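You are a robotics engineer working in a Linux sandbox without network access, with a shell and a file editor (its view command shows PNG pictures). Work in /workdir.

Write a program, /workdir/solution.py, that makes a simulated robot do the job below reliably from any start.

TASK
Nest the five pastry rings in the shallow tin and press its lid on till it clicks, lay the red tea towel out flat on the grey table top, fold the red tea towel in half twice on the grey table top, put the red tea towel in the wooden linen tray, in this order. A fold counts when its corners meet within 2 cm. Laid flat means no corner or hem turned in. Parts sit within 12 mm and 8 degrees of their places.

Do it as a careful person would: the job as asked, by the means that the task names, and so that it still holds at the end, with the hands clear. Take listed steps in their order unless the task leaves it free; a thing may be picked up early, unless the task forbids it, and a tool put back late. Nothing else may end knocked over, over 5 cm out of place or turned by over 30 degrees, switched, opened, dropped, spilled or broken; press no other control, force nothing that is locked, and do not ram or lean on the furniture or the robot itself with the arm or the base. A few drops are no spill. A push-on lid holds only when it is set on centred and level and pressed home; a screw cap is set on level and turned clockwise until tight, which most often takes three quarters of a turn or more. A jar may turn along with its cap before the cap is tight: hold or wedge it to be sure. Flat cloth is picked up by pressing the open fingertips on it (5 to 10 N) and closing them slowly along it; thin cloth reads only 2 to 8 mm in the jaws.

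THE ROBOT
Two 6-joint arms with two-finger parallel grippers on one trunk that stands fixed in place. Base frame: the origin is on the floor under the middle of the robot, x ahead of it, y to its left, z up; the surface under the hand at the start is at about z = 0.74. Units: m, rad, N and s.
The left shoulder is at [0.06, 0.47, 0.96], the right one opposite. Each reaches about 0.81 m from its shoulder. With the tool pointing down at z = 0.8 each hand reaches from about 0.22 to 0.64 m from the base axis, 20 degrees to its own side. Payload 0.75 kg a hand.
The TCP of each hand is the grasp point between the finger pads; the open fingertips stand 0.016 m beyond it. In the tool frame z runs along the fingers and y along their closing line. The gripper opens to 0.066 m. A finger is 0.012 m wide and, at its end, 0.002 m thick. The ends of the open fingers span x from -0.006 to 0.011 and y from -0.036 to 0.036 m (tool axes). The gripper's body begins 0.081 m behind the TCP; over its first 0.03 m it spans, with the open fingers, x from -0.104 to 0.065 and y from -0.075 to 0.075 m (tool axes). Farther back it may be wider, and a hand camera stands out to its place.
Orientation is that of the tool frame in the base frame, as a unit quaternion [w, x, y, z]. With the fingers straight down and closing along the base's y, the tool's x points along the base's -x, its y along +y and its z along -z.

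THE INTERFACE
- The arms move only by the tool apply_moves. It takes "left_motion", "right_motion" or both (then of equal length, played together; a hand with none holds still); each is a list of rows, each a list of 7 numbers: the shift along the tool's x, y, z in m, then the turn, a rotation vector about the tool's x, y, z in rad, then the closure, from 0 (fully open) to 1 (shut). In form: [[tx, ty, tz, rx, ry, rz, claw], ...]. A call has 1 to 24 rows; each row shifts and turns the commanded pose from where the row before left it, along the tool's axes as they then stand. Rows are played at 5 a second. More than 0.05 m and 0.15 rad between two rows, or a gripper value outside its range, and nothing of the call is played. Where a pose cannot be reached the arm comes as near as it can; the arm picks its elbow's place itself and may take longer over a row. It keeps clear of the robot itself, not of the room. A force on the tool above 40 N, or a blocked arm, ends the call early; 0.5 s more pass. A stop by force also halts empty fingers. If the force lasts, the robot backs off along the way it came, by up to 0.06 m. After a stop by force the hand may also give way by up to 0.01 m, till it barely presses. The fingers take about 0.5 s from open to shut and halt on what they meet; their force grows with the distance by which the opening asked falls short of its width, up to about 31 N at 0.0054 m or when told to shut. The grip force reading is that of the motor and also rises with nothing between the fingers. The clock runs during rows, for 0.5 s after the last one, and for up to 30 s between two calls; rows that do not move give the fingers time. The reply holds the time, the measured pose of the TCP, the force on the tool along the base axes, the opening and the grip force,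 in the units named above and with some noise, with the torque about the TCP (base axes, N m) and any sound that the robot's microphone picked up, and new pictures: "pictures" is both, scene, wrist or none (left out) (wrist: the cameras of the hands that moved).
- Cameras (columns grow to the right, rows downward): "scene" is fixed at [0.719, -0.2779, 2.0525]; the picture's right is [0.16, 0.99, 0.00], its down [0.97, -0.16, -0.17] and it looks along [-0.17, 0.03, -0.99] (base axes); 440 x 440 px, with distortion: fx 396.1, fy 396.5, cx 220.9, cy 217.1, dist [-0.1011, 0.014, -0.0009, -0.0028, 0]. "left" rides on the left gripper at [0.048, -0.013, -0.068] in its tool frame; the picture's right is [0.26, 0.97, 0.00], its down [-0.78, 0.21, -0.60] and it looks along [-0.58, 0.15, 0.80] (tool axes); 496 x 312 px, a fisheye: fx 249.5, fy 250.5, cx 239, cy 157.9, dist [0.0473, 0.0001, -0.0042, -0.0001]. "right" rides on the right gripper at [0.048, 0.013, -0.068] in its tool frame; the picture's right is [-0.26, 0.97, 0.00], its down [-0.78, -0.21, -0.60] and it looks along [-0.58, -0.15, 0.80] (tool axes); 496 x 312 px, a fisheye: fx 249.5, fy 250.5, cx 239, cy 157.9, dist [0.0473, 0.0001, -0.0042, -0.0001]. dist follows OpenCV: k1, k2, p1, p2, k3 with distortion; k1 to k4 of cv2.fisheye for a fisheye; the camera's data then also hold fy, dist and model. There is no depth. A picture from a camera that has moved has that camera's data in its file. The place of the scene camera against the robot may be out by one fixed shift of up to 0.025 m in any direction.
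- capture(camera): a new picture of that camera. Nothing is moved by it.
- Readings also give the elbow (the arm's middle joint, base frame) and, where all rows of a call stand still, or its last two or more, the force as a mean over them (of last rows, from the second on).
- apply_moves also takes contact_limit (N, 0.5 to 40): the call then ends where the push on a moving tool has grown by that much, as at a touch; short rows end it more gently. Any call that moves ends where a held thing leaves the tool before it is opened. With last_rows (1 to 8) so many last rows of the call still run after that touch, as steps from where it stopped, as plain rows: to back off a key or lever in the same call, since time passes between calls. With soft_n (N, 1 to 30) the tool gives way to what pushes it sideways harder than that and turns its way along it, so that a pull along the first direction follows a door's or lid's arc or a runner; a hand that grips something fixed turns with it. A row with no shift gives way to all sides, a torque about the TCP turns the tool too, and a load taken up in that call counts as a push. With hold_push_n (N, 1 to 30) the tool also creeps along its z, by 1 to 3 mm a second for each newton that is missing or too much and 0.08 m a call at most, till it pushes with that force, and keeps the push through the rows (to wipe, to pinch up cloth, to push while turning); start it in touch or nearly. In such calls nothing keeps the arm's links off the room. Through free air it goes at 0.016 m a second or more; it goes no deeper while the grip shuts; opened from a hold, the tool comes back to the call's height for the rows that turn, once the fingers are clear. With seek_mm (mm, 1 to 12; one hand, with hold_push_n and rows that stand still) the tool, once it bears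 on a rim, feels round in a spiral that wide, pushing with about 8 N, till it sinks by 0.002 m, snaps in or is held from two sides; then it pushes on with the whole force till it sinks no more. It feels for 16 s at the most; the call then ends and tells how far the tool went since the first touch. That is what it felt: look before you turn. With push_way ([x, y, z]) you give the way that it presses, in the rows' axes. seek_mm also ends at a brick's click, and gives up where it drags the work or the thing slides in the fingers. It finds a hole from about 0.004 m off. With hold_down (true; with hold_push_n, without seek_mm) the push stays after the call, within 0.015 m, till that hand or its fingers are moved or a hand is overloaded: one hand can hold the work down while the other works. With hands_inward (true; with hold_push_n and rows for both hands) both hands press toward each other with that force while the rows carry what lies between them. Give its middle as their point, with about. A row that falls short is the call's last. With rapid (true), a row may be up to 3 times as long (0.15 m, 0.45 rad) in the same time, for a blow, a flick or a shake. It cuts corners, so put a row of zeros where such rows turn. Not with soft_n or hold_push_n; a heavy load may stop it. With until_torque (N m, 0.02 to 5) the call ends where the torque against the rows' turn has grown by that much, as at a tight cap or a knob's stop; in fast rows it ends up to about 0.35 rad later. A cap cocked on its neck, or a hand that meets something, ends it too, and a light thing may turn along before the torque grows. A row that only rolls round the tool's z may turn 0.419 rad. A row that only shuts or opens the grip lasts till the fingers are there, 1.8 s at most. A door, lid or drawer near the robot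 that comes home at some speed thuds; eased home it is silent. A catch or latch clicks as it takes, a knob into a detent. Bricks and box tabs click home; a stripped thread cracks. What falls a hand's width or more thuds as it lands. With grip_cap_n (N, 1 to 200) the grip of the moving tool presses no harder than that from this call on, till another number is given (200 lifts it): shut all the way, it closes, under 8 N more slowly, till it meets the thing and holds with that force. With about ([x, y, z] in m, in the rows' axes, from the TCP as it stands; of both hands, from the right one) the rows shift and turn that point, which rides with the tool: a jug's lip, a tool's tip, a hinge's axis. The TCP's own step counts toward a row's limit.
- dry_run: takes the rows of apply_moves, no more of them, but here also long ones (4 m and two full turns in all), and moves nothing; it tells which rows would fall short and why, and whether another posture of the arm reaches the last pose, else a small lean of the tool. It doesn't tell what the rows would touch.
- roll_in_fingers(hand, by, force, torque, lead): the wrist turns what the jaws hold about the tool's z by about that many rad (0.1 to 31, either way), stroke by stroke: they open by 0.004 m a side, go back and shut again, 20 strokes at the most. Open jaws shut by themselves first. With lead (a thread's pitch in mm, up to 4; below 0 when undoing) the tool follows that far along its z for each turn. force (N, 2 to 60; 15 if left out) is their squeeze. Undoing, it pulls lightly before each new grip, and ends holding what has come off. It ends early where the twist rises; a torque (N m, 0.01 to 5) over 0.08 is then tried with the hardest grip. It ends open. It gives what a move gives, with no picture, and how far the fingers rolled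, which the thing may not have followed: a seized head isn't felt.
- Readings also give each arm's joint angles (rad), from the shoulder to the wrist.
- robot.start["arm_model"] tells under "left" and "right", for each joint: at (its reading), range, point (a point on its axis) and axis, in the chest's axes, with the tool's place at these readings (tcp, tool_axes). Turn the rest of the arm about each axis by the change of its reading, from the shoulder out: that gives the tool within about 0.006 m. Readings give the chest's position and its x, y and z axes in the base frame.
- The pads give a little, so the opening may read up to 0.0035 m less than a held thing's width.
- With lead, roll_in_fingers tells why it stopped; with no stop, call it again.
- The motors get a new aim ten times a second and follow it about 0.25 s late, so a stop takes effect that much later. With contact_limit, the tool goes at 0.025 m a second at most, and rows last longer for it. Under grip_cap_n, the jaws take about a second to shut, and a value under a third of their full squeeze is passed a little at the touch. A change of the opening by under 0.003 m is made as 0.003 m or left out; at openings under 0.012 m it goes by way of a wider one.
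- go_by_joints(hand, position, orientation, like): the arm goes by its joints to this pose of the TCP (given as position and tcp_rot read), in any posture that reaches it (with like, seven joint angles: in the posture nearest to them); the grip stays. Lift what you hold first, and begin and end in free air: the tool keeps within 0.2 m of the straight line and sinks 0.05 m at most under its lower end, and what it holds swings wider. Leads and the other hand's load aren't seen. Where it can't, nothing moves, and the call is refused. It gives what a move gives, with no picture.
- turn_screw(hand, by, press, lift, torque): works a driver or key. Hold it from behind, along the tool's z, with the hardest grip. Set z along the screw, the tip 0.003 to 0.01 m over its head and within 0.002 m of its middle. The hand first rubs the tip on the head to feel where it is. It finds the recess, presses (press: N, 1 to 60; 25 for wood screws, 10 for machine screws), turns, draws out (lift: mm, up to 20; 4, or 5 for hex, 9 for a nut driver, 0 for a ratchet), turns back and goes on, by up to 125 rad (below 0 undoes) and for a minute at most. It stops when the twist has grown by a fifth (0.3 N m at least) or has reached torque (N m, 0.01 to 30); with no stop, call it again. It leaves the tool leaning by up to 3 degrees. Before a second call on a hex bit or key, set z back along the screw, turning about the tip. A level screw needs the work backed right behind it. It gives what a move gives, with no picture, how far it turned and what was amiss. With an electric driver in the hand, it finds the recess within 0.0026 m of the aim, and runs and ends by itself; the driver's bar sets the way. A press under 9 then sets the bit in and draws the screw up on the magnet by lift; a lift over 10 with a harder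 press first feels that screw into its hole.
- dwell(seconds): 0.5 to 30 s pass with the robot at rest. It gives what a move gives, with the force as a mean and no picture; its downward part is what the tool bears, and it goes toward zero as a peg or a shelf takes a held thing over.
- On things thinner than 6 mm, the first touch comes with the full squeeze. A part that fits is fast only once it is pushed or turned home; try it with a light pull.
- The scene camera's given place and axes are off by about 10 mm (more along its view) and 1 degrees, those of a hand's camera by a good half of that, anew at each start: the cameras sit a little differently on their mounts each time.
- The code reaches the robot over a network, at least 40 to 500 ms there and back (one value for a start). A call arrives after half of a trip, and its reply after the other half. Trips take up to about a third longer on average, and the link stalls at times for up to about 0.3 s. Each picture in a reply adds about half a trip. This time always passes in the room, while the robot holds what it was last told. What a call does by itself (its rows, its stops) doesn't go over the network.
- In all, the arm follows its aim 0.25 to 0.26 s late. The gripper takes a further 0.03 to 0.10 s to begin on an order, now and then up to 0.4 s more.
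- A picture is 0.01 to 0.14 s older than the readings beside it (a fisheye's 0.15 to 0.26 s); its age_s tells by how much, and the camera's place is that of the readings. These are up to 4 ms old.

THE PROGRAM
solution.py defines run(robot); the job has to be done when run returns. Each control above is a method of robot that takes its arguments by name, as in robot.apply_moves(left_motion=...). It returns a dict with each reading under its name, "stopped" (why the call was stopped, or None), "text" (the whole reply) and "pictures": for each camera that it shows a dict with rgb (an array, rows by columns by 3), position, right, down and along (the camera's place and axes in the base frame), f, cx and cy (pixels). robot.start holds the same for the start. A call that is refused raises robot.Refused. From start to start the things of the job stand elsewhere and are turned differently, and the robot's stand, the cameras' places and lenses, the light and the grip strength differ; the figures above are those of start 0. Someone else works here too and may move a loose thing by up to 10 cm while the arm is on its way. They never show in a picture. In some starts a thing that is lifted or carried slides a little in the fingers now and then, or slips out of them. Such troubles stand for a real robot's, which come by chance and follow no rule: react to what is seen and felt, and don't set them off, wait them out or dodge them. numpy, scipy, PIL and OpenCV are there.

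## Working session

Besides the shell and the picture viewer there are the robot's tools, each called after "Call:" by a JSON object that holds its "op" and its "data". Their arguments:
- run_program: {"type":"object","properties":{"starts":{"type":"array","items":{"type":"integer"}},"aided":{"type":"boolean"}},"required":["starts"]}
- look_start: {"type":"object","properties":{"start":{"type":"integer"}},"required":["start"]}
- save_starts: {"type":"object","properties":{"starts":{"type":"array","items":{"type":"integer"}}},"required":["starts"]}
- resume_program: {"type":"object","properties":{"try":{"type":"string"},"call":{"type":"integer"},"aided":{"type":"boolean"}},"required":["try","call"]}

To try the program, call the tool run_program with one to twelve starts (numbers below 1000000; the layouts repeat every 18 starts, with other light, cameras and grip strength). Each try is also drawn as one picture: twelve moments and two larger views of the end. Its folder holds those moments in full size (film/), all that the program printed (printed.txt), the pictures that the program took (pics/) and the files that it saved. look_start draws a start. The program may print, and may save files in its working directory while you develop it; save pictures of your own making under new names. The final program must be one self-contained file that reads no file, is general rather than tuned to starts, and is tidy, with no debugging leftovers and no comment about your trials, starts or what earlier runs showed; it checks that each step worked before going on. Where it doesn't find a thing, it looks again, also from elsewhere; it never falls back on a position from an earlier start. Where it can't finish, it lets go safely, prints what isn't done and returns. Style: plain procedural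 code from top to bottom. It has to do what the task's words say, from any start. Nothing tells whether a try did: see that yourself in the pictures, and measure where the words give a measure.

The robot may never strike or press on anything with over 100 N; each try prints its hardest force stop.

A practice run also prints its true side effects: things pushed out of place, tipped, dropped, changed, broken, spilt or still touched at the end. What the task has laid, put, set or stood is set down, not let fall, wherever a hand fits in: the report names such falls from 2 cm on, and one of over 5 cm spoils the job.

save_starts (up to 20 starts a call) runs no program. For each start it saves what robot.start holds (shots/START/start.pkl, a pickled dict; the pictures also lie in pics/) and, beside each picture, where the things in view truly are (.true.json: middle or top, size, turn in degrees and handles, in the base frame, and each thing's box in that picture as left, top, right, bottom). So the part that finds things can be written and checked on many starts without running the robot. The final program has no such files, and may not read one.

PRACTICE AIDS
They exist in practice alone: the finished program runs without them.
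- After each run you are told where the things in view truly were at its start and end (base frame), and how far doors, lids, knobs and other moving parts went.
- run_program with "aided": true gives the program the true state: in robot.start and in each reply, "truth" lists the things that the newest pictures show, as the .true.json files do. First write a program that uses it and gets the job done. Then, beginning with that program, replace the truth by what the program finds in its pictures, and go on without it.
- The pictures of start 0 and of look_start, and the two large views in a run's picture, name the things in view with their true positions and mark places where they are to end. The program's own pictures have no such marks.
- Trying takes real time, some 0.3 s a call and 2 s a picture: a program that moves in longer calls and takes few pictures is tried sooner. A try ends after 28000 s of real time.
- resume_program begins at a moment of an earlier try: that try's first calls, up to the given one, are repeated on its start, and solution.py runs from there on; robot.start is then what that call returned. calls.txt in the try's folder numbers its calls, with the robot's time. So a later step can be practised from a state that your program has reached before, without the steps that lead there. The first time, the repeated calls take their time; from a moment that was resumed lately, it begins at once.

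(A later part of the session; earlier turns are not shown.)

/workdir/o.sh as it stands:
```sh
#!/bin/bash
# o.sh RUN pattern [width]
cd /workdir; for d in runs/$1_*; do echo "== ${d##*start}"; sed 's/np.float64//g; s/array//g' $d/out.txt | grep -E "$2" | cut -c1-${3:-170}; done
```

```bash
cd /workdir; cat src/80_towel.py; cat exp/m2.py
```

```text
# ---------------------------------------------------------------- spreading, folding and putting away the towel

HALF_GRIP = 0.148           # half the distance of the hands that hold a short edge by its corners
TAIL = np.array([0.025, 0.027])     # how far within its place a pinched corner is let go, along and across


def table_views(places, distance=0.33):
    return [look_from({'right': overhead_pose('right', at_height(place, TABLE), distance, yaw)})['right']
            for *place, yaw in places]


def find_tray():
    for shift in (0.0, 0.06):
        views = table_views([(0.42, -0.58, 0), (0.52 - shift, -0.42 - shift, 10), (0.33 + shift, -0.36 - shift, 10)])
        tray = find_slab(TRAY, views, (0.1, -0.9), (0.8, -0.05))
        if tray:
            print('tray', tray[:2])
            return tray
    raise Trouble('the linen tray was not found')


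def draw_tray(tray, distance):
    """Draw the tray so far to the left (or, below 0, to the right) with the fingertips inside its leading wall."""
    middle, yaw, _ = tray
    way = level(yaw + 90) * np.sign(level(yaw + 90)[1] * distance)
    start = at_height(middle + (TRAY[1] / 2 - 0.025) * way, TABLE + 0.017)
    end = start + 0.017 * way + [0, distance, 0]
    first, last = (reaching('right', point, 0) for point in (start, end))
    fly('right', first, 0.84, claw=1)
    travel({'right': [reaching('right', start + 0.017 * way, 0), last]}, speed=0.06)
    travel({'right': [(last[0] - 0.008 * way, last[1]), (last[0] - 0.008 * way + 0.07 * UP, last[1])]}, speed=0.1)


def clear_lane():
    """Choose where the towel is to lie, beside the board, and draw the tray out of the way."""
    left = min(*slab_corners(S['board'])[:, 1], S['things']['tin'][0][1] - 0.036, 0.11)
    S['lane'] = left - 0.018 - TOWEL[1] / 2
    S['tray home'] = tray = find_tray()
    for _ in range(3):
        overlap = slab_corners(tray)[:, 1].max() - (S['lane'] - TOWEL[1] / 2 - 0.02)
        print('lane', S['lane'], 'overlap', overlap)
        if overlap < 0:
            return
        draw_tray(tray, -overlap - 0.012)
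        tray = find_tray()
    raise Trouble('the tray would not move aside')


def survey_lane():
    y = S['lane']
    views = table_views([(0.32, y + 0.08, 10), (0.62, y + 0.1, 30), (0.64, y - 0.1, 10), (0.36, y - 0.08, 0)], 0.3)
    S['charted'] = views
    return views, chart(views, (0.16, y - 0.3), (0.84, y + 0.26), step=0.002)


def pinch_corners(corners):
    """Pinch up the two near corners of the towel, each across its diagonal."""
    S['facing'] = {'left': 45, 'right': -45}
    for _ in range(6):
        found = see_corners({h: (corners[h], -45 * SIDE[h], 0) for h in HANDS if not has_cloth(h)})
        print('corners', {h: (tip[:2], round(way), round(score, 2)) for h, (tip, way, score) in found.items()})
        corners.update({h: tip for h, (tip, _, _) in found.items()})
        too_near = {h: tip + 0.05 * level(way) for h, (tip, way, _) in found.items() if tip[0] < 0.218}
        if too_near:
            slide({h: (start, start + [0.24 - corners[h][0], 0, 0]) for h, start in too_near.items()})
            continue
        pinch({h: pinching_pose(h, tip + 0.029 * level(way), way, 90 * SIDE[h]) for h, (tip, way, _) in found.items()},
              {h: level(way) for h, (_, way, _) in found.items()})
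        if all(has_cloth(h) for h in HANDS):
            return
    raise Trouble('a corner of the towel could not be pinched up')


def draw_out_corners(corners):
    """Draw the two near corners of the crumpled towel apart so that they lie flat."""
    for h in ('right', 'left'):
        tip, inward, _ = see_corners({h: (corners[h], -45 * SIDE[h], 0)})[h]
        corners[h] = np.array([0.226, S['lane'] + 0.155 * SIDE[h], CLOTH_TOP])
        slide({h: (tip + 0.022 * level(inward), corners[h] + 0.022 * level(inward))})
        if h == 'right':
            move(h, *overhead_pose(h, corners[h], 0.19, 0))


def swing_out(near):
    """Swing the hanging towel away from the robot, and draw it back until it lies flat with its near edge here."""
    y, far = S['lane'], near + 0.40
    while slack('left', *reaching('left', np.array([far, y + HALF_GRIP, TABLE + 0.51]), 45)) < 0.03:
        far -= 0.005
    carry([(0.32, y, TABLE + 0.15, 0), (far - 0.27, y, TABLE + 0.51, 0)], HALF_GRIP, rest=8)
    stroke = [(0.18, 0.51), (0.09, 0.51), (0.005, 0.51), (0.0, 0.51), (0.005, 0.48), (0.025, 0.41), (0.065, 0.34), (0.115, 0.28)]
    sweep([(far - back, y, TABLE + z, 0) for back, z in stroke], HALF_GRIP)
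    towel_truth('swung far %.3f' % far)
    carry([(near + 0.13, y, TABLE + 0.13, 0), (near + 0.045, y, TABLE + 0.05, 0), (near + 0.03, y, TABLE + 0.03, 0),
           (near + 0.04, y, TABLE + 0.02, 0)], HALF_GRIP, speed=0.12)
    release()


def smooth_near_corners(near):
    """Stroke the near corners outward to take out what the pinch has left."""
    found = see_corners({h: (np.array([near, S['lane'] + 0.165 * SIDE[h], CLOTH_TOP]), -45 * SIDE[h], 0) for h in HANDS})
    spare = np.clip(TOWEL[1] - norm(found['left'][0] - found['right'][0]), 0, 0.04)
    towel_truth('spare %.3f' % spare)
    if spare > 0.008:
        starts = {h: tip + 0.025 * level(way) for h, (tip, way, _) in found.items()}
        slide({h: (start, start + [0, (spare / 2 + 0.006) * SIDE[h], 0]) for h, start in starts.items()}, force=4)


def measure_flat(plan):
    """The four corners of the towel, from the near left one round, and whether it lies flat between them."""
    outline = towel_outline(plan)
    found = [find_corner(plan, outermost(outline, way + 180), way, 0.03) for way in (-45, 45, 135, -135)]
    corners = np.array([tip for tip, _, _ in found])
    sides = norm(corners - np.roll(corners, -1, axis=0))
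    filled = [on_chart(plan, tip + np.array([[0.007], [0.012]]) * level(way)).min() for tip, way, _ in found]
    area = len(outline) * plan['step'] ** 2 / TOWEL.prod()
    print('flat?', corners[:, :2].round(3).tolist(), 'sides', sides.round(3), 'filled', np.round(filled, 2), 'area %.2f' % area, 'scores', np.round([f[2] for f in found], 2))
    return corners, bool(np.all(sides > TOWEL[[1, 0, 1, 0]] - 0.025) and min(filled) > 0.4 and area > 0.94)


def spread_towel():
    """Lay the towel out flat. Returns its corners."""
    views, plan = survey_lane()
    near = np.clip(find_back(views) - TOWEL[0] - 0.035, 0.225, 0.25)
    for _ in range(3):
        outline = towel_outline(plan)
        corners = {h: outermost(outline, 135 * SIDE[h]) for h in HANDS}
        if norm(corners['left'] - corners['right']) < 0.28:
            draw_out_corners(corners)
        pinch_corners(corners)
        swing_out(near)
        smooth_near_corners(near)
        rest_hand('left')
        _, plan = survey_lane()
        towel_truth('flat near %.3f' % near)
        corners, flat = measure_flat(plan)
        if flat:
            return corners
    raise Trouble('the towel would not lie flat')


def lay_on_corners(targets):
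    """Set the pinched corners down on these corners, and let go."""
    goals = {h: reaching(h, at_height(tip, TABLE + 0.027) + [TAIL[0], -TAIL[1] * SIDE[h], 0], S['facing'][h])
             for h, tip in targets.items()}
    travel({h: [(p + [0.008, 0, 0.025], R), (p, R)] for h, (p, R) in goals.items()}, speed=0.08, rest=1)
    pairs('over')
    release()


def first_fold(corners):
    """Hang the towel by its near corners, lay its lower half out away from the robot and bring the upper half back."""
    pinch_corners({'left': corners[0], 'right': corners[1]})
    x, y = 0.26, S['lane']
    carry([(0.36, y, TABLE + 0.2, 0), (0.36, y, TABLE + 0.5, 0), (x + 0.01, y, TABLE + 0.5, 0), (x, y, TABLE + 0.49, 0)],
          HALF_GRIP, rest=10)
    pairs('hang')
    stroke = [(0.02, 0.486), (0.05, 0.47), (0.08, 0.445), (0.12, 0.408), (0.16, 0.366), (0.2, 0.325), (0.24, 0.285),
              (0.27, 0.255), (0.285, 0.245), (0.29, 0.24)]
    sweep([(x + ahead, y, TABLE + z, 0) for ahead, z in stroke], HALF_GRIP)
    reply = carry([(x + 0.22, y, TABLE + 0.21, 0), (x + 0.15, y, TABLE + 0.15, 0), (x + 0.09, y, TABLE + 0.1, 0)],
                  HALF_GRIP, speed=0.15, rest=2, pictures='wrist')
    below = {h: corner_in(look(h, reply), np.array([x + 0.02, y + 0.175 * SIDE[h], CLOTH_TOP]), -45 * SIDE[h]) for h in HANDS}
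    pairs('near'); print('below', below)
    lay_on_corners({h: tip for h, (tip, _, _) in below.items()})
    return {h: tip for h, (tip, _, _) in below.items()}


def second_fold(below):
    """Hang the doubled towel by its left edge, turn it to face the robot and fold it in the same way."""
    width = 0.052
    found = see_corners({'left': (below['left'] + [0.245, 0, 0.005], -135, -45), 'right': (below['left'], -45, 45)})
    print('corners 2', found)
    clear = {'left': 0.008, 'right': 0.005}
    S['facing'] = {'left': 45, 'right': 135}
    scrape({h: pinching_pose(h, at_height(tip, CLOTH_TOP) + (width / 2 - clear[h]) * level(way), way, 90) for h, (tip, way, _) in found.items()},
           {h: level(way) for h, (_, way, _) in found.items()}, width)
    pairs('scraped')
    half = norm((tips('left') - tips('right'))[:2]) / 2 + 0.003
    middle, x, y = (tips('left') + tips('right')) / 2, 0.27, S['lane']
    print('half', half)
    carry([(middle[0], middle[1] - 0.04, TABLE + 0.15, -90), (middle[0], middle[1] - 0.08, TABLE + 0.41, -85),
           (0.33, y, TABLE + 0.41, 0), (x, y, TABLE + 0.38, 0), (x, y, TABLE + 0.35, 0)], half, rest=14)
    pairs('hang')
    stroke = [(0.02, 0.34), (0.05, 0.325), (0.08, 0.30), (0.12, 0.262), (0.16, 0.22), (0.2, 0.18), (0.24, 0.14),
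              (0.265, 0.118), (0.275, 0.11)]
    sweep([(x + ahead, y, TABLE + z, 0) for ahead, z in stroke], half)
    pairs('half laid')
    reply = carry([(x + 0.19, y, TABLE + 0.13, 0), (x + 0.11, y, TABLE + 0.09, 0)], half, speed=0.15, rest=2, pictures='wrist')
    views = {h: look(h, reply) for h in HANDS}; S['pics'] += views.values()
    below = {h: corner_in(views[h], np.array([x + 0.035, y + 0.125 * SIDE[h], CLOTH_TOP]), -45 * SIDE[h], CLOTH_TOP + 0.002) for h in HANDS}
    pairs('near'); print('below', below)
    TAIL[:] = 0.03, 0.03
    lay_on_corners({h: tip for h, (tip, _, _) in below.items()})
    return {h: tip for h, (tip, _, _) in below.items()}
import traceback
def variant(base): return int(os.path.basename(os.getcwd())[:3]) - base
def keep(tag, views):
    for v in views: S['pics'].append(dict(v, clock=S['reading']['clock'], tag=tag))
def snap(tag, *hands): keep(tag, [look(h) for h in hands])
def stack(tag):
    c = pairs(tag)
    if c is not None: print('STACK', tag, 'A,B,C from D', ((c - c[3]) * 1000).round().astype(int).tolist()[:3], 'tips', ((tips('right') - c[3]) * 1000).round().astype(int).tolist(), 'spread', round(1000 * max(norm(a - b) for a in c for b in c)))
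    return c
def seen(found): return {h: (f[0].round(4).tolist(), round(f[1]), round(float(f[2]), 2)) for h, f in found.items()}
def observe(point, ways=((90, 35), (0, -15)), h='right', distance=0.2):
    for yaw, tilt in ways:
        R = hand_axes(yaw, tilt)
        keep('observe', [look_from({h: (viewing(h, point, R, distance), R)})[h]])
def see_corners(guesses, tag='corner'):
    views = look_from({h: overhead_pose(h, place + 0.02 * level(inward), 0.19, yaw) for h, (place, inward, yaw) in guesses.items()})
    keep(tag, views.values())
    return {h: corner_in(views[h], place, inward, place[2]) for h, (place, inward, _) in guesses.items()}
def scrape(poses, inward, width):
    steps = set_fingers(poses, inward, width, 7)
    pins = {h: fingertips(h, inward[h])[1] for h in poses}
    start, lead = dict(S['command']), {h: 0.003 * inward[h] for h in poses}
    widths, smooth = np.linspace(width, 0.012, 11), True
    for first in (1, 6):
        paths = {}
        for h in poses:
            step = np.clip(steps[h], 0.0, 0.005)
            paths[h] = [rocked((start[h][0] + lead[h] + inward[h] * (width - w) / 2, start[h][1]), inward[h],
                               step / (max(w, 0.016) + 0.002) - step / (width + 0.002)) for w in widths[first:first + 5]]
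            paths[h].append((paths[h][-1][0] - 0.001 * UP, paths[h][-1][1]))
        if play(paths, {h: [claw_for(w) for w in widths[first - 1:first + 5]] for h in poses})['stopped']:
            smooth = False
            break
        for h in poses:
            lead[h] = lead[h] + 0.7 * ((pins[h] - fingertips(h, inward[h])[1]) @ inward[h]) * inward[h]
    if smooth:
        work_jaws(poses, [0.0, 0.0])
        squeeze(poses)
    S['adrift'].clear()
    travel({h: [posed(tips(h) + 0.025 * UP, R)] for h, (p, R) in poses.items()}, speed=0.08)
    print('scraped', smooth, [(h, gap(h), S['reading'][h + '_grip_force']) for h in poses])
    return smooth and all(has_cloth(h) for h in poses)
def grip_corners(guesses, sides, tag):
    width = 0.054
    for _ in range(5):
        found = see_corners(guesses, tag)
        print('corners', tag, seen(found)); pairs(tag)
        guesses = {h: (at_height(tip, guesses[h][0][2]), *guesses[h][1:]) for h, (tip, _, _) in found.items()}
        too_near = {h: tip + 0.05 * level(way) for h, (tip, way, _) in found.items() if tip[0] < 0.232}
        if too_near:
            slide({h: (start, start + [0.255 - found[h][0][0], 0, 0]) for h, start in too_near.items()})
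        elif scrape({h: pinching_pose(h, at_height(tip, CLOTH_TOP) + (width / 2 - 0.004) * level(way), way, sides[h])
                     for h, (tip, way, _) in found.items()}, {h: level(way) for h, (_, way, _) in found.items()}, width):
            depth = {h: float((tips(h) - tip) @ level(way)) for h, (tip, way, _) in found.items()}
            print('depth', tag, {h: round(1000 * d) for h, d in depth.items()})
            return depth
        else:
            release()
    raise Trouble('a corner of the towel could not be pinched up')
def pinch_corners(corners, tag='flatten'):
    S['facing'] = {'left': 45, 'right': -45}
    return grip_corners({h: (corners[h], -45 * SIDE[h], 0) for h in HANDS}, {'left': 90, 'right': -90}, tag)
HALF_GRIP = 0.146
def draw_out_corners(corners):
    for h in ('right', 'left'):
        tip, inward, _ = see_corners({h: (corners[h], -45 * SIDE[h], 0)})[h]
        corners[h] = np.array([0.248, S['lane'] + 0.16 * SIDE[h], CLOTH_TOP])
        slide({h: (tip + 0.022 * level(inward), corners[h] + 0.022 * level(inward))})
        if h == 'right':
            move(h, *overhead_pose(h, corners[h], 0.19, 0))
def clear_lane():
    left = min(*slab_corners(S['board'])[:, 1], S['things']['tin'][0][1] - 0.036, 0.11)
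    S['lane'] = left - 0.035 - TOWEL[1] / 2
    S['tray home'] = S['tray'] = find_tray()
    for _ in range(3):
        overlap = slab_corners(S['tray'])[:, 1].max() - (S['lane'] - TOWEL[1] / 2 - 0.04)
        if overlap < 0:
            return
        draw_tray(S['tray'], -overlap - 0.014)
        S['tray'] = find_tray()
    raise Trouble('the tray would not move aside')
def first_fold(corners):
    depth = pinch_corners({'left': corners[0], 'right': corners[1]}, 'grip 1'); pairs('scraped 1'); mark('scraped 1')
    S['f1'] = depth
    return lay_first()
def lay_first(drag=0.04):
    x, y, half = 0.25, S['lane'], HALF_GRIP
    carry([(0.36, y, TABLE + 0.2, 0), (0.36, y, TABLE + 0.5, 0), (x + 0.01, y, TABLE + 0.5, 0), (x, y, TABLE + 0.485, 0)], half, rest=10)
    pairs('hang')
    carry([(x + 0.03, y, TABLE + 0.47, 0), (x + 0.05 + drag, y, TABLE + 0.46, 0)], half, speed=0.08)
    x += drag
    stroke = [(0.06, 0.456), (0.085, 0.438), (0.12, 0.405), (0.16, 0.363), (0.2, 0.322), (0.24, 0.282), (0.27, 0.252), (0.285, 0.242), (0.29, 0.237)]
    sweep([(x + ahead, y, TABLE + z, 0) for ahead, z in stroke], half)
    carry([(x + 0.22, y, TABLE + 0.21, 0), (x + 0.15, y, TABLE + 0.15, 0), (x + 0.1, y, TABLE + 0.1, 0)], half, speed=0.15, rest=2)
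    snap('near 1', *HANDS); c = pairs('near'); mark('near 1')
    return finish_first()
def finish_first(height=0.026):
    c = pairs('near'); half = HALF_GRIP
    below = {'left': at_height(c[3], 0), 'right': at_height(c[2], 0)}
    across = unit(below['left'] - below['right']); ahead = np.cross(across, UP); middle = (below['left'] + below['right']) / 2 + 0.003 * across
    inset = {'left': 0.045, 'right': 0.028}
    goals = {h: reaching(h, middle + SIDE[h] * half * across + inset[h] * ahead + (TABLE + height) * UP, heading(ahead) + S['facing'][h]) for h in HANDS}
    travel({h: [(p + [0.012, 0, 0.02], R)] for h, (p, R) in goals.items()}, speed=0.08, rest=1); snap('hover 1', *HANDS); pairs('hover')
    settle_both(goals, speed=0.06, rest=1)
    c = pairs('over'); print('tips from corners', ((tips('left') - c[3]) * 1000).round(), ((tips('right') - c[2]) * 1000).round())
    release()
    c = pairs('FOLD1'); mark('fold 1')
    print('fold 1 seen', seen(see_corners({'left': (at_height(c[3], CLOTH_TOP), -45, 0), 'right': (at_height(c[2], CLOTH_TOP), 45, 0)}, 'fold 1'))); pairs('fold 1')
    return c
def turn_on_table(middle, goal, turn, radius, halfway=105):
    ways = {h: [] for h in HANDS}
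    for t in np.linspace(0, 1, 13):
        share = min(1.0, 1.2 * t)
        place = middle + t ** 2 * (goal - middle) + np.sin(np.pi * share) * np.array([0.01, -0.02, 0])
        across = halfway + (share - 0.5) * turn
        for h in HANDS:
            point = at_height(place, CLOTH_TOP) + SIDE[h] * (radius + min(0.002, 0.01 * t)) * level(across)
            ways[h].append(reaching(h, point, across - 100 + 20 * SIDE[h]))
    print('turn slack', [min(round(float(slack(h, *p)), 2) for p in w) for h, w in ways.items()])
    fly_both({h: (way[0][0] + 0.04 * UP, way[0][1]) for h, way in ways.items()}, 0.81, claw=1)
    aims = bear_down({h: way[0] for h, way in ways.items()}, 5)
    travel({h: [(p + aims[h] - way[0][0], R) for p, R in way[1:]] for h, way in ways.items()}, speed=0.08)
    travel({h: [(tool(h)[0] + 0.04 * UP, tool(h)[1])] for h in HANDS})
def turn_half(c):
    ahead = heading(c[3] - c[2]) - 90
    middle = at_height((c[2] + c[3]) / 2 + 0.12 * level(ahead), CLOTH_TOP)
    goal = np.array([0.39, min(S['lane'] + 0.06, -0.1), CLOTH_TOP])
    turn_on_table(middle, goal, 100 - ahead, 0.105)
    c = pairs('turned'); mark('turned')
    return c
def grab_far(c):
    ahead = heading(c[2] - c[3])
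    guess = {'right': at_height(c[2], CLOTH_TOP), 'left': at_height(c[2], CLOTH_TOP + 0.008) + 0.24 * level(ahead + 90)}
    depth = grip_corners({h: (guess[h], ahead - 135 * SIDE[h], -30) for h in HANDS}, {'left': 90, 'right': 90}, 'grip 2')
    c = pairs('scraped 2')
    print('tails', ((c[1] - tips('right')) * 1000).round(), ((c[2] - tips('right')) * 1000).round())
    S['facing'] = {'left': -45, 'right': -135}
    middle, half = (tips('left') + tips('right')) / 2, norm((tips('left') - tips('right'))[:2]) / 2 + 0.002
    ahead = heading(tips('left') - tips('right')) - 90
    S['f2'] = half, depth, ahead
    carry([(*(middle + 0.02 * level(ahead))[:2], TABLE + 0.165, ahead)], half, speed=0.15, rest=1)
    snap('drawn out', *HANDS); pairs('drawn out'); mark('drawn out')
def flip(lean=(25, 45), height=0.027, width=0.03, over=0.004):
    half, depth, ahead = S['f2']; lean = dict(zip(HANDS, lean))
    c = pairs('before flip')
    u, v = level(ahead), level(ahead + 90)
    corner = at_height((c[0] + c[3]) / 2, TABLE + height) - over * u
    end = {'right': corner + depth['right'] * level(ahead + 45)}
    end['left'] = end['right'] + 2 * half * v
    ways = {}
    for h in HANDS:
        start = tips(h); ways[h] = []
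        for t, z in ((0.3, 0.145), (0.55, 0.12), (0.78, 0.08), (0.92, 0.05), (1.0, height)):
            p = at_height(start + t * (end[h] - start), TABLE + z)
            upright = reaching(h, p, ahead + S['facing'][h] - 90 * SIDE[h] * t)
            ways[h].append(posed(p, between(upright, leaning(p, ahead + S['facing'][h] - 90 * SIDE[h] * t, ahead - 45 * SIDE[h], lean[h]), min(1, 1.3 * t))[1]))
        print(h, 'slack', [round(float(slack(h, *pose)), 2) for pose in ways[h]])
    travel({h: w[:4] for h, w in ways.items()}, speed=0.12, rest=1); snap('hover 2', *HANDS); pairs('hover 2'); mark('hover 2')
    settle_both({h: w[4] for h, w in ways.items()}, speed=0.06, rest=1)
    stack('over'); mark('over 2')
    held = {h: tips(h) for h in HANDS}
    work_jaws(HANDS, [width] * 4)
    out = {h: level(ahead + 125 * SIDE[h]) for h in HANDS}
    travel({h: [(tool(h)[0] + 0.025 * out[h] + 0.014 * UP, tool(h)[1]), (tool(h)[0] + 0.03 * out[h] + 0.07 * UP, tool(h)[1])] for h in HANDS}, speed=0.08)
    stack('released'); mark('released')
    S['ears'] = {h: (held[h] - depth[h] * level(ahead - 45 * SIDE[h]), ahead - 45 * SIDE[h]) for h in HANDS}
def comb(ears, heights={'left': 0.022, 'right': 0.013}, start=0.055, end=0.014, force=4):
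    ways = {h: [pinching_pose(h, at_height(corner + d * level(inward), TABLE + z), inward, 90 * SIDE[h]) for d, z in ((start, heights[h]), (end, heights[h]), (end, 0.006))] for h, (corner, inward) in ears.items()}
    fly_both({h: (way[0][0] + 0.03 * UP, way[0][1]) for h, way in ways.items()}, 0.81, claw=1)
    settle_both({h: way[0] for h, way in ways.items()}, within=0.002)
    travel({h: [way[1]] for h, way in ways.items()}, speed=0.06)
    bear_down({h: way[2] for h, way in ways.items()}, force); stack('pressed')
    travel({h: [(tool(h)[0] + 0.05 * UP, tool(h)[1])] for h in ways})
def find_stack(guess, spine, tag='stack'):
    views = table_views([(*guess[:2], 20)], 0.3); keep(tag, views)
    outline = towel_outline(chart(views, guess - 0.2, guess + 0.2, TABLE + 0.008, 0.002))
    (x, y), size, angle = cv2.minAreaRect((1000 * outline[:, :2]).astype(np.float32))
    quarter = round((spine - angle) / 90)
    size = np.array(size)[::-1 if quarter % 2 else 1] / 1000
    print('stack', round(x), round(y), size, angle + 90 * quarter)
    return np.array([x / 1000, y / 1000, CLOTH_TOP]), angle + 90 * quarter, size
def neaten():
    comb({'right': S['ears']['right']})
    corner, inward = S['ears']['right']
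    print('fold 2 seen', seen(see_corners({'right': (at_height(corner, CLOTH_TOP), inward, 0)}, 'fold 2')))
    stack('FOLD2'); mark('fold 2')
def face_tray():
    corner, inward = S['ears']['right']; ahead = inward - 45
    rest_hand('left')
    middle, spine, size = find_stack(corner + 0.085 * level(ahead) + 0.125 * level(ahead + 90), ahead)
    S['tray yaw'] = yaw = (S['tray home'][1] + 90) % 180 - 90
    turn = yaw - 90 - spine
    S['spun'] = goal = np.array([0.41, min(S['lane'] + 0.05, -0.11), CLOTH_TOP])
    turn_on_table(middle, goal, turn, 0.095, spine + 130 + turn / 2)
    stack('spun'); rest_hand('left'); mark('spun')
    for _ in range(3):
        astray = S['tray home'][0][1] - S['tray'][0][1]
        if abs(astray) < 0.015: break
        draw_tray(S['tray'], astray)
        S['tray'] = find_tray()
    mark('tray home')
def to_tray(lift=0.1, width=0.058):
    h, yaw = 'right', (S['tray'][1] + 90) % 180 - 90
    middle, spine, size = find_stack(S['spun'], yaw - 90)
    inward = spine + 180
    scrape({h: pinching_pose(h, middle + (size[0] / 2 + 0.004 - width / 2) * level(spine), inward, -90)}, {h: level(inward)}, width)
    stack('gripped'); mark('gripped')
    back = level(yaw + 90)
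    start, end = tips(h), at_height(S['tray'][0] - 0.052 * back, TABLE + 0.022)
    way = [at_height(start + t * (end - start), TABLE + z) for t, z in ((0.06, lift), (0.45, lift), (0.82, 0.9 * lift), (0.95, 0.045), (1.0, 0.022))]
    travel({h: [reaching(h, p, yaw) for p in way]}, speed=0.1)
    work_jaws([h], [0.05] * 4)
    travel({h: [(tool(h)[0] + 0.08 * UP, tool(h)[1])]}, speed=0.1)
    c = stack('TRAY'); mark('in tray')
    keep('tray', table_views([(*S['tray'][0][:2], 0)], 0.3))
    keep('tray corner', table_views([(*(c.mean(0) + [0.02, -0.02, 0])[:2], 0)], 0.19)); pairs('tray')
```

```bash
cd /workdir; cat exp/n3.py exp/e73.py exp/e69.py exp/dev.py; cat src/30_camera.py src/45_table.py
```

```text
mm = lambda v: (np.asarray(v) * 1000).round().astype(int).tolist()
_pairs = pairs
def pairs(tag):
    c = _pairs(tag)
    return c if c is None else c[S.get('perm', [0, 1, 2, 3])]
def first_fold(corners, lean=(25, 45), height=0.027):
    depth = grip_corners({h: (corners[k], -45 * SIDE[h], 0) for k, h in enumerate(HANDS)}, {'left': -90, 'right': 90}, 'grip 1'); pairs('scraped 1'); mark('scraped 1')
    S['facing'] = {'left': -135, 'right': 135}; lean = dict(zip(HANDS, lean))
    y, half = S['lane'], norm((tips('left') - tips('right'))[:2]) / 2 + 0.002
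    carry([(0.25, y, TABLE + 0.13, 0), (0.215, y, TABLE + 0.265, 0), (0.215, y, TABLE + 0.205, 0)], half, speed=0.15, rest=2)
    snap('drawn in', *HANDS); c = pairs('drawn in'); mark('drawn in'); print('half', half, depth)
    across = unit(at_height(c[3] - c[2], 0)); ahead = heading(across) - 90; u = level(ahead); middle = at_height((c[2] + c[3]) / 2, 0)
    ways = {}
    for h in HANDS:
        start = tips(h); ways[h] = []; end = middle + SIDE[h] * half * across - (depth[h] * 0.707 - 0.003) * u
        for t, z in ((0.25, 0.19), (0.5, 0.155), (0.72, 0.11), (0.86, 0.07), (0.94, 0.05), (1.0, height)):
            p = at_height(start + t * (end - start), TABLE + z); yaw = ahead + S['facing'][h] + 90 * SIDE[h] * t
            R = rot(np.radians(lean[h] * t) * np.cross(level(ahead - 135 * SIDE[h]), UP))
            choices = [(tilt / 20, posed(p, R @ hand_axes(yaw, tilt)), []) for tilt in range(0, 50, 5)]
            ways[h].append(handiest(h, choices))
        print(h, 'slack', [round(float(slack(h, *pose)), 2) for pose in ways[h]], 'z', ways[h][-1][1][:, 2])
    travel({h: w[:5] for h, w in ways.items()}, speed=0.12, rest=1); snap('hover 1', *HANDS); pairs('hover 1'); mark('hover 1')
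    settle_both({h: w[5] for h, w in ways.items()}, speed=0.06, rest=1); snap('over 1', *HANDS)
    c = pairs('over'); held = {h: tips(h) for h in HANDS}; mark('over 1')
    local = lambda v: mm([v @ u, v @ across, v[2]])
    print('tips from corners', local(held['left'] - c[3]), local(held['right'] - c[2]))
    work_jaws(HANDS, [0.03] * 4)
    out = {h: level(ahead + 55 * SIDE[h]) for h in HANDS}
    travel({h: [(tool(h)[0] + 0.025 * out[h] + 0.014 * UP, tool(h)[1]), (tool(h)[0] + 0.03 * out[h] + 0.07 * UP, tool(h)[1])] for h in HANDS}, speed=0.08)
    c = pairs('released 1'); print('released', local(c[0] - c[3]), local(c[1] - c[2]))
    comb({h: (held[h] - depth[h] * level(ahead - 135 * SIDE[h]), ahead - 135 * SIDE[h]) for h in HANDS}, {h: 0.012 for h in HANDS})
    c = pairs('FOLD1'); mark('fold 1')
    print('RESULT A-D', local(c[0] - c[3]), 'B-C', local(c[1] - c[2]), 'from tips', local(c[0] - held['left']), local(c[1] - held['right']), 'AB', mm(norm(c[0] - c[1])))
    see_corners({'left': (at_height(c[3], CLOTH_TOP), -135, -30), 'right': (at_height(c[2], CLOTH_TOP), 135, 0)}, 'fold 1'); pairs('fold 1')
    return c
def turn_on_table(middle, goal, turn, radius, halfway=105, bump=(0.01, -0.02)):
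    ways = {h: [] for h in HANDS}
    for t in np.linspace(0, 1, 13):
        share = min(1.0, 1.2 * t)
        place = middle + t ** 2 * (goal - middle) + np.sin(np.pi * share) ** 0.7 * np.array([*bump, 0])
        across = halfway + (share - 0.5) * turn
        for h in HANDS:
            point = at_height(place, CLOTH_TOP) + SIDE[h] * (radius + min(0.002, 0.01 * t)) * level(across)
            ways[h].append(reaching(h, point, across - 100 + 20 * SIDE[h]))
    print('turn slack', [min(round(float(slack(h, *p)), 2) for p in w) for h, w in ways.items()])
    fly_both({h: (way[0][0] + 0.04 * UP, way[0][1]) for h, way in ways.items()}, 0.81, claw=1)
    aims = bear_down({h: way[0] for h, way in ways.items()}, 5)
    travel({h: [(p + aims[h] - way[0][0], R) for p, R in way[1:]] for h, way in ways.items()}, speed=0.08)
    travel({h: [(tool(h)[0] + 0.04 * UP, tool(h)[1])] for h in HANDS})
def turn_half(c):
    ahead = heading(c[3] - c[2]) - 90
    middle = at_height((c[2] + c[3]) / 2 - 0.12 * level(ahead), CLOTH_TOP)
    goal = np.array([0.39, min(S['lane'] + 0.06, -0.1), CLOTH_TOP])
    turn_on_table(middle, goal, -80 - ahead, 0.105, 105, (max(0.01, 0.41 - middle[0]), -0.02))
    S['perm'] = [1, 0, 3, 2]
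    c = pairs('turned'); mark('turned')
    return c
def run(robot):
    prepare(robot); S['limit'] = 340; S['pics'] = []
    try:
        skip_rings(); rest_hand('left'); clear_lane()
        corners = spread_towel(); mark('flat')
        c = first_fold(corners, lean=[(25, 45), (10, 10)][start_number() % 2])
        grab_far(turn_half(c))
        flip(); neaten()
        print('DONE')
    except Exception:
        print('Error', traceback.format_exc()[-300:])
    save(); savelog()
def run(robot):
    prepare(robot); S['limit'] = 520; S['pics'] = []
    try:
        skip_rings(); rest_hand('left'); clear_lane()
        corners = spread_towel(); mark('flat')
        c = first_fold(corners)
        grab_far(turn_half(c))
        flip(); neaten(); face_tray(); to_tray()
        print('DONE')
    except Exception:
        print(traceback.format_exc()[-600:])
    save(); savelog()


# ---- development harness
import pickle, time, os
np.set_printoptions(precision=4, suppress=True, linewidth=200)
LOG = []
_call = call
def call(control, **arguments):
    if S['reading']['clock'] > S.get('limit', 1e9): raise RuntimeError('time limit')
    S.setdefault('heard', '')
    reply = _call(control, **arguments)
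    if reply.get('heard'): print('HEARD', reply['heard'])
    if control != 'capture':
        S['n'] = S.get('n', 0) + 1
    LOG.append(dict(control=control, n=S.get('n', 0), r={k: v for k, v in reply.items() if k != 'text'}, cmd=dict(S['command']), claw=dict(S['claw']), tag=S.get('tag', '')))
    return reply
def save(name='state'):
    pickle.dump({k: v for k, v in S.items() if k != 'robot'}, open(name + '.pkl', 'wb'))
    print('saved', name, 'at call', S.get('n'), 'clock', S['reading']['clock'])
def savelog():
    pickle.dump(LOG, open('log.pkl', 'wb'))
def restore(robot, path):
    S.update(pickle.load(open(path, 'rb')))
    S['robot'] = robot
    S['reading'] = {**S['reading'], **robot.start}
def show(h, p=None, tag=''):
    P, R = tool(h)
    r = S['reading']
    print(tag, h, r['clock'], 'at', P, '' if p is None else 'err %s' % np.round((P - p) * 1000, 1), 'F', r[h + '_contact_force'], 'gap', gap(h), r[h + '_grip_force'])
def truth():
    r = call('capture', camera='scene')
    return {t['name']: t for t in r['truth']}
def start_number():
    return int(os.getcwd().split('start')[-1].split('_')[0])
def quick(robot):
    begin(robot)
    path = '/workdir/cal/%d.pkl' % start_number()
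    if os.path.exists(path):
        S.update(pickle.load(open(path, 'rb')))
        return False
    S['views'] = survey()
    pickle.dump({k: S[k] for k in ('errors', 'mount', 'fingers', 'views')}, open(path, 'wb'))
    return True
def towel_truth(tag=''):
    t = truth().get('red tea towel')
    if t is None:
        print(tag, 'towel not in view'); return None
    c = np.array(t['own_corners'])
    print(tag, 'towel', c.round(3).tolist(), 'open', t['lies_open'], 'top', t['top_z'], 'sides', norm(c - np.roll(c, -1, 0)).round(3), {k: v for k, v in t.items() if k not in ('own_corners', 'corners', 'name', 'box', 'lies_open', 'top_z', 'centre')})
    return c
import builtins, sys
def print(*a, **k):
    if os.path.basename(os.path.dirname(os.getcwd())) == 'runs':
        with open('out.txt', 'a') as f: builtins.print('[%s]' % S.get('reading', {}).get('clock', 0), *a, file=f)
    else:
        builtins.print(*a, **k)
def rejoin(robot, folder):
    restore(robot, '/workdir/runs/%s/state.pkl' % folder)
    log = pickle.load(open('/workdir/runs/%s/log.pkl' % folder, 'rb'))
    entry = [l for l in log if l['control'] != 'capture' and l['r'].get('clock', 0) <= robot.start['clock'] + 0.01][-1]
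    S['command'], S['claw'], S['adrift'] = dict(entry['cmd']), dict(entry['claw']), set()
    S['reading'] = {**S['reading'], **entry['r'], **robot.start}
    print('rejoined at', entry['r']['clock'], robot.start['clock'])
def tname(n): return {'tin':'shallow tin','lid':'deep tin lid'}.get(n,n+' pastry ring')
def trace(what, name, pose, score, views, *more):
    T = {t['name']: t for t in S['reading'].get('truth', [])}.get(tname(name))
    print(what, name, 'score %.2f' % score, 'foot', (pose[0] * 1000).round(1), 'tilt %.1f' % degrees_between(pose[1], UP), '' if T is None else 'true %s %s' % (((middle_of(name, pose) - T['centre']) * 1000).round(), T['tilt']), *more)
    S.setdefault('trace', []).append(dict(what=what, name=name, pose=pose, score=score, clock=S['reading']['clock'], others=others_than(name), held=S['held'], views=[{k: v[k] for k in v if k not in ('tint', 'shade', 'free', 'with held', *RINGS)} for v in views]))
def save(name='state'):
    slim = lambda v: {k: v[k] for k in v if k not in ('tint', 'shade', 'free', 'with held', *RINGS)}
    pickle.dump({k: ([slim(x) for x in v] if k in ('views', 'pics', 'over') else v) for k, v in S.items() if k != 'robot'}, open(name + '.pkl', 'wb'))
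    print('saved', name, 'at call', S.get('n'), 'clock', S['reading']['clock'])
def keep_chart(plan, corners=()):
    views = S.get('charted'); views = views if isinstance(views, list) else [views]
    P = plan['points']; best = np.zeros(P.shape[:2]); im = np.zeros(P.shape[:2] + (3,), np.uint8)
    for v in views:
        uv = project(v, P); d = v['place'] - P; w = ((sample(v['free'], uv) > 0.99) + 1e-3) * d[..., 2] / norm(d) ** 3
        m = w > best; im[m] = sample(v['rgb'], uv)[m]; best = np.maximum(best, w)
    im = im[:, :, ::-1].copy(); c = (plan['cloth'] > 0.55).astype(np.uint8)
    im[(c - cv2.erode(c, disc(1))) > 0] = (0, 255, 0)
    for tip, way, sc in corners:
        for an in (way - 45, way + 45):
            cv2.line(im, *[tuple((((q[:2] - P[0, 0, :2]) / plan['step'])[::-1]).round().astype(int).tolist()) for q in (tip, tip + 0.05 * level(an))], (255, 255, 0), 1)
    im = np.ascontiguousarray(im[::-1, ::-1])
    cv2.putText(im, '%d ' % S['reading']['clock'] + ' '.join('%.2f' % c[2] for c in corners), (3, 14), 0, 0.45, (0, 255, 255), 1)
    S.setdefault('charts', []).append(im)
def prepare(robot):
    quick(robot)
    S['grey'] = {h: table_tint([v for v in S['views'] if v['hand'] == h]) for h in HANDS}
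    for v in S['views']: develop(v)
def towel_truth(tag=''):
    if 'truth' not in S['robot'].start: return None
    t = truth().get('red tea towel')
    if t is None:
        print(tag, 'towel not in view'); return None
    c = np.array(t['own_corners'])
    print(tag, 'towel', c.round(3).tolist(), 'open', t['lies_open'], 'top', t['top_z'])
    return c
def skip_rings():
    S['board'] = find_slab(BOARD, S['views'], (0.1, -0.1), (0.7, 0.5))
    import json, glob
    for f in glob.glob('/workdir/shots/%d/pics/*.true.json' % (start_number() % 18)) + glob.glob('/workdir/shots/%d/pics/*.true.json' % (start_number() % 18 + 18)):
        for t in json.load(open(f))['things']:
            if t['name'] == 'shallow tin': S['things']['tin'] = (np.array(t['centre']), UP)
def save(name='state'):
    slim = lambda v: {k: v[k] for k in v if k not in ('tint', 'shade', 'free', 'with held', *RINGS)}
    pickle.dump({k: ([slim(x) for x in v] if k in ('views', 'pics', 'over') else v) for k, v in S.items() if k not in ('robot', 'charted')}, open(name + '.pkl', 'wb'))
    print('saved', name, 'at call', S.get('n'), 'clock', S['reading']['clock'])
def pairs(tag):
    if 'truth' not in S['robot'].start: return None
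    t = truth().get('red tea towel')
    if t is None: print(tag, 'not seen'); return
    c = np.array(t['own_corners']); mm = lambda v: (v * 1000).round().astype(int).tolist()
    print(tag, 'A-D', mm(c[0] - c[3]), 'B-C', mm(c[1] - c[2]), 'C', mm(c[2]), 'D', mm(c[3]), 'top', t['top_z'], 'open', t['lies_open'], 'spread', round(1000 * max(norm(a - b) for a in c for b in c)))
    S.setdefault('pairs', []).append((tag, S['reading']['clock'], c, {h: tips(h) for h in HANDS}))
    return c
def mark(name):
    print('MARK', name, S['reading']['clock'])


# ---------------------------------------------------------------- hand cameras

def camera_axes(picture):
    return Rotation.from_matrix(np.array([picture['right'], picture['down'], picture['along']], float).T).as_matrix()


def bearings(view, uv):
    """Directions, in the camera's axes, of pixels of a fisheye picture."""
    k = view['dist']
    x, y = (uv[..., 0] - view['cx']) / view['f'], (uv[..., 1] - view['cy']) / view['fy']
    r = np.maximum(np.hypot(x, y), 1e-9)
    angle = r
    for _ in range(5):
        a = angle * angle
        angle = r / (1 + a * (k[0] + a * (k[1] + a * (k[2] + a * k[3]))))
    return np.stack([np.sin(angle) * x / r, np.sin(angle) * y / r, np.cos(angle)], -1)


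def project(view, points):
    """Pixels of points given in the base frame."""
    k = view['dist']
    c = (points - view['place']) @ view['axes']
    r = np.maximum(np.hypot(c[..., 0], c[..., 1]), 1e-9)
    angle = np.minimum(np.arctan2(r, c[..., 2]), 1.6)
    a = angle * angle
    scale = angle * (1 + a * (k[0] + a * (k[1] + a * (k[2] + a * k[3])))) / r
    return np.stack([view['f'] * scale * c[..., 0] + view['cx'], view['fy'] * scale * c[..., 1] + view['cy']], -1)


def on_plane(view, uv, z):
    """Where the rays of these pixels meet the level plane at height z."""
    d = bearings(view, np.asarray(uv, float)) @ view['axes'].T
    return view['place'] + d * ((z - view['place'][2]) / np.minimum(d[..., 2], -1e-3))[..., None]


def sample(image, uv, outside=0):
    """Values of an image at pixels, interpolated."""
    flat = np.asarray(uv, np.float32).reshape(-1, 2)
    padded = np.resize(flat, ((len(flat) + 511) // 512, 512, 2))
    values = cv2.remap(image, padded, None, cv2.INTER_LINEAR, borderValue=(outside,) * 3)
    return values.reshape(-1, *image.shape[2:])[:len(flat)].reshape(uv.shape[:-1] + image.shape[2:])


def place_view(view):
    """Put a picture where its camera truly was."""
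    h = view['hand']
    place, axes = S['mount'][h]
    R = camera_axes(view) @ axes.T
    view['q'] = inverse(h, view['position'] - R @ place, R)
    view['place'], view['axes'] = true_camera(h, view['q'], S['errors'][h])
    view['tool'] = true_tool(h, view['q'], S['errors'][h])
    return view


def raw_view(h, reply):
    if h not in reply.get('pictures', {}):
        reply = call('capture', camera=h)
    return dict(reply['pictures'][h], hand=h, read=read_pose(h), gap=gap(h))


def tint(rgb):
    """Red and blue of each pixel against its green, as logarithms."""
    rgb = cv2.GaussianBlur(rgb.astype(np.float32), (0, 0), 0.7) + 6
    return np.log(rgb[..., [0, 2]] / rgb[..., 1:2])


def table_tint(views):
    """The tint of the grey table top: the commonest one near neutral."""
    tints = np.concatenate([tint(v['rgb'])[::4, ::4][v['rgb'][::4, ::4, 1] > 60] for v in views])
    middle = np.array([0.05, -0.05])
    for radius in (0.2, 0.15, 0.1, 0.07, 0.05, 0.05, 0.04, 0.04):
        middle = np.median(tints[norm(tints - middle) < radius], axis=0)
    return middle.astype(np.float32)


def disc(radius):
    return cv2.getStructuringElement(cv2.MORPH_ELLIPSE, (2 * radius + 1,) * 2)


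def plane(low, high, z, step):
    """A grid of points on a level plane; rows run along x."""
    x, y = np.meshgrid(np.arange(low[0], high[0], step), np.arange(low[1], high[1], step), indexing='ij')
    return np.stack([x, y, np.full_like(x, z)], -1)


def finger_points(width, side, sections=FINGER):
    """Points on one finger, in the tool's axes, with the jaws this wide open."""
    return np.array([[x, side * (width / 2 + y), z] for z, back, front, thick in sections
                     for x in np.linspace(back, front, 3) for y in np.linspace(0, thick, 3)])


def cover(view, points, free):
    """Mark the pixels behind a convex body as not free."""
    cv2.fillConvexPoly(free, cv2.convexHull(np.round(project(view, points)).astype(np.int32)), 0)


def develop(view):
    """Add to a placed picture its tints, its shades and the pixels that the fingers leave free."""
    free = np.ones(view['rgb'].shape[:2], np.float32)
    for side in (-1, 1):
        cover(view, view['tool'][0] + finger_points(view['gap'], side) @ view['tool'][1].T, free)
    rows, columns = np.indices(free.shape)
    free[np.hypot(columns - view['cx'], rows - view['cy']) > 1.1 * view['f']] = 0
    view['free'] = cv2.erode(free, disc(2), borderValue=0)
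    view['tint'] = tint(view['rgb']) - S['grey'][view['hand']]
    view['shade'] = np.log(cv2.GaussianBlur(view['rgb'].astype(np.float32), (0, 0), 0.8) + 25)
    return view


def look(h, reply=None):
    return develop(place_view(raw_view(h, reply or {})))


# ---------------------------------------------------------------- seeing the board, the tray and the tub

TABLE = 0.740
BOARD = np.array([0.270, 0.190, 0.012])
TRAY = np.array([0.340, 0.260, 0.035])
TUB_TOP = 0.805
CORNERS = np.array([[1, 1], [1, -1], [-1, -1], [-1, 1]]) / 2


def mosaic(views, points, layer, share=50):
    """What the pictures show at these points: of those that see a point, the value at this percentile."""
    stack = []
    for view in views:
        uv = project(view, points)
        seen = (sample(view['free'], uv) > 0.99) & (norm(points - view['place']) < 0.55)
        stack.append(np.where(seen, sample(layer(view), uv), np.inf))
    stack = np.sort(stack, axis=0)
    count = np.isfinite(stack).sum(0)
    values = np.take_along_axis(stack, (np.maximum(count - 1, 0) * share // 100)[None], 0)[0]
    return np.where(count > 0, values, 0).astype(np.float32)


def woodiness(view):
    red, blue = view['tint'][..., 0], view['tint'][..., 1]
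    return np.clip(np.minimum(red / 0.15, -blue / 0.22), 0, 1) * np.clip((-blue - 0.6 * red) / 0.08, 0, 1)


def blueness(view):
    return np.clip(np.minimum(-view['tint'][..., 0], view['tint'][..., 1]) / 0.1, 0, 1)


def inside(slab, points):
    """How far points lie within the edges of a rectangle (middle, heading, size)."""
    middle, yaw, size = slab
    return np.min(size[:2] / 2 - np.abs(((points - middle) @ rot_z(np.radians(yaw)))[..., :2]), axis=-1)


def slab_corners(slab):
    middle, yaw, size = slab
    return middle + np.c_[CORNERS * size[:2], np.zeros(4)] @ rot_z(np.radians(yaw)).T


def find_slab(size, views, low, high):
    """The wooden rectangle of this size within these bounds, or None."""
    step = 0.003
    points = plane(low, high, TABLE + size[2], step)
    wood = mosaic(views, points, woodiness)
    patch = plane((-0.24, -0.24), (0.241, 0.241), 0, step)
    best = (0.0, None)
    for yaw in np.arange(-90, 90, 1.5):
        depth = inside((np.zeros(3), yaw, size), patch)
        within, without = (np.clip(1 - np.abs(depth - d) / 0.008, 0, 1) for d in (0.008, -0.008))
        answer = cv2.filter2D(wood, -1, (within / within.sum() - without / without.sum()).astype(np.float32),
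                              borderType=cv2.BORDER_CONSTANT)
        if answer.max() > best[0]:
            best = (answer.max(), (points[np.unravel_index(answer.argmax(), answer.shape)], yaw, size))
    return best[1] if best[0] > 0.5 else None


def find_tub(views):
    """The ground that the blue tub covers, as points that the left hand has to keep clear of."""
    top, foot = (plane((0.3, 0.2), (0.8, 0.6), z, 0.004) for z in (TUB_TOP - 0.003, TABLE + 0.01))
    blue = np.minimum(mosaic(views, top, blueness, 20), mosaic(views, foot, blueness, 20)) > 0.5
    covered = cv2.dilate(cv2.morphologyEx(blue.astype(np.uint8), cv2.MORPH_OPEN, disc(6)), disc(1))
    return cKDTree(top[covered > 0, :2])
```

```bash
cd /workdir; ./o.sh 117 'depth grip 1|half|tips from|^.{0,10}released \[|RESULT' 200
```

```text
== 37
[171.3] depth grip 1 {'left': 47, 'right': 48}
[175.2] half 0.14130771174131815 {'left': 0.04720321609239702, 'right': 0.04773499581775539}
[183.8] tips from corners [-32, -33, 24] [-28, 35, 29]
[188.2] released [2, -6, 11] [-8, 21, 10]
[200.6] RESULT A-D [2, -4, 11] B-C [1, 10, 2] from tips [32, 32, -13] [30, -24, -26] AB 338
== 40
[193.5] depth grip 1 {'left': 44, 'right': 46}
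[197.5] half 0.14379821475603816 {'left': 0.044017636036223814, 'right': 0.04596778054251213}
[206.6] tips from corners [-28, -34, 25] [-28, 33, 29]
[211.2] released [18, -20, 12] [-11, 8, 20]
[226.6] RESULT A-D [19, -20, 12] B-C [-6, 5, 11] from tips [46, 16, -16] [21, -28, -18] AB 330
== 41
[174.2] depth grip 1 {'left': 45, 'right': 46}
[178.2] half 0.1465745248994352 {'left': 0.04485394462576163, 'right': 0.0463410554978339}
[187.4] tips from corners [-31, -28, 21] [-28, 28, 26]
[192.0] released [-1, -6, 14] [-14, 17, 9]
[206.7] RESULT A-D [1, -3, 9] B-C [-10, 10, 5] from tips [32, 27, -15] [16, -19, -21] AB 340
== 42
[172.1] depth grip 1 {'left': 45, 'right': 49}
[176.2] half 0.14283050680116383 {'left': 0.0454412384814255, 'right': 0.04878098964819736}
[185.3] tips from corners [-29, -32, 21] [-29, 33, 28]
[190.9] released [4, -11, 14] [-9, 16, 13]
[205.0] RESULT A-D [5, -8, 12] B-C [2, 4, 2] from tips [34, 26, -14] [31, -29, -25] AB 340
== 43
[172.5] depth grip 1 {'left': 47, 'right': 49}
[176.8] half 0.14379817432593944 {'left': 0.04650223888870781, 'right': 0.04910511017778056}
[186.3] tips from corners [-28, -35, 28] [-33, 31, 25]
[191.1] released [12, -29, 17] [-18, 4, 12]
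[204.0] RESULT A-D [17, -19, 8] B-C [-8, -9, 4] from tips [40, 25, -20] [28, -36, -20] AB 345
== 44
[265.0] depth grip 1 {'left': 47, 'right': 46}
[269.5] half 0.1450014929531224 {'left': 0.04729336692844497, 'right': 0.04649227862551575}
[281.3] tips from corners [-29, -31, 26] [-30, 30, 23]
[288.0] released [5, -9, 11] [-29, 29, 7]
[304.5] RESULT A-D [4, -9, 11] B-C [-28, 30, 8] from tips [33, 24, -15] [1, -1, -15] AB 317
== 46
== 47
[175.3] depth grip 1 {'left': 45, 'right': 45}
[179.3] half 0.14499188031664517 {'left': 0.044634762332849576, 'right': 0.04465506464300389}
[188.7] tips from corners [-31, -29, 18] [-26, 29, 21]
[193.8] released [-7, -9, 16] [-18, 18, 9]
[207.6] RESULT A-D [-5, -7, 12] B-C [-17, 17, 8] from tips [24, 25, -6] [11, -12, -12] AB 328
== 48
[182.2] depth grip 1 {'left': 47, 'right': 48}
[186.5] half 0.14419682307433773 {'left': 0.047323717748128234, 'right': 0.04763138584724047}
[196.9] tips from corners [-29, -32, 30] [-29, 31, 25]
[202.2] released [10, -19, 15] [-16, 11, 14]
[216.6] RESULT A-D [11, -16, 11] B-C [-12, 5, 10] from tips [39, 19, -19] [18, -27, -15] AB 334
== 49
[312.6] depth grip 1 {'left': 38, 'right': 47}
[316.7] half 0.1477643144717415 {'left': 0.03843206506638701, 'right': 0.04742747549040505}
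[326.1] tips from corners [-29, -24, 18] [-31, 30, 25]
[330.8] released [12, -2, 8] [2, 23, 14]
```

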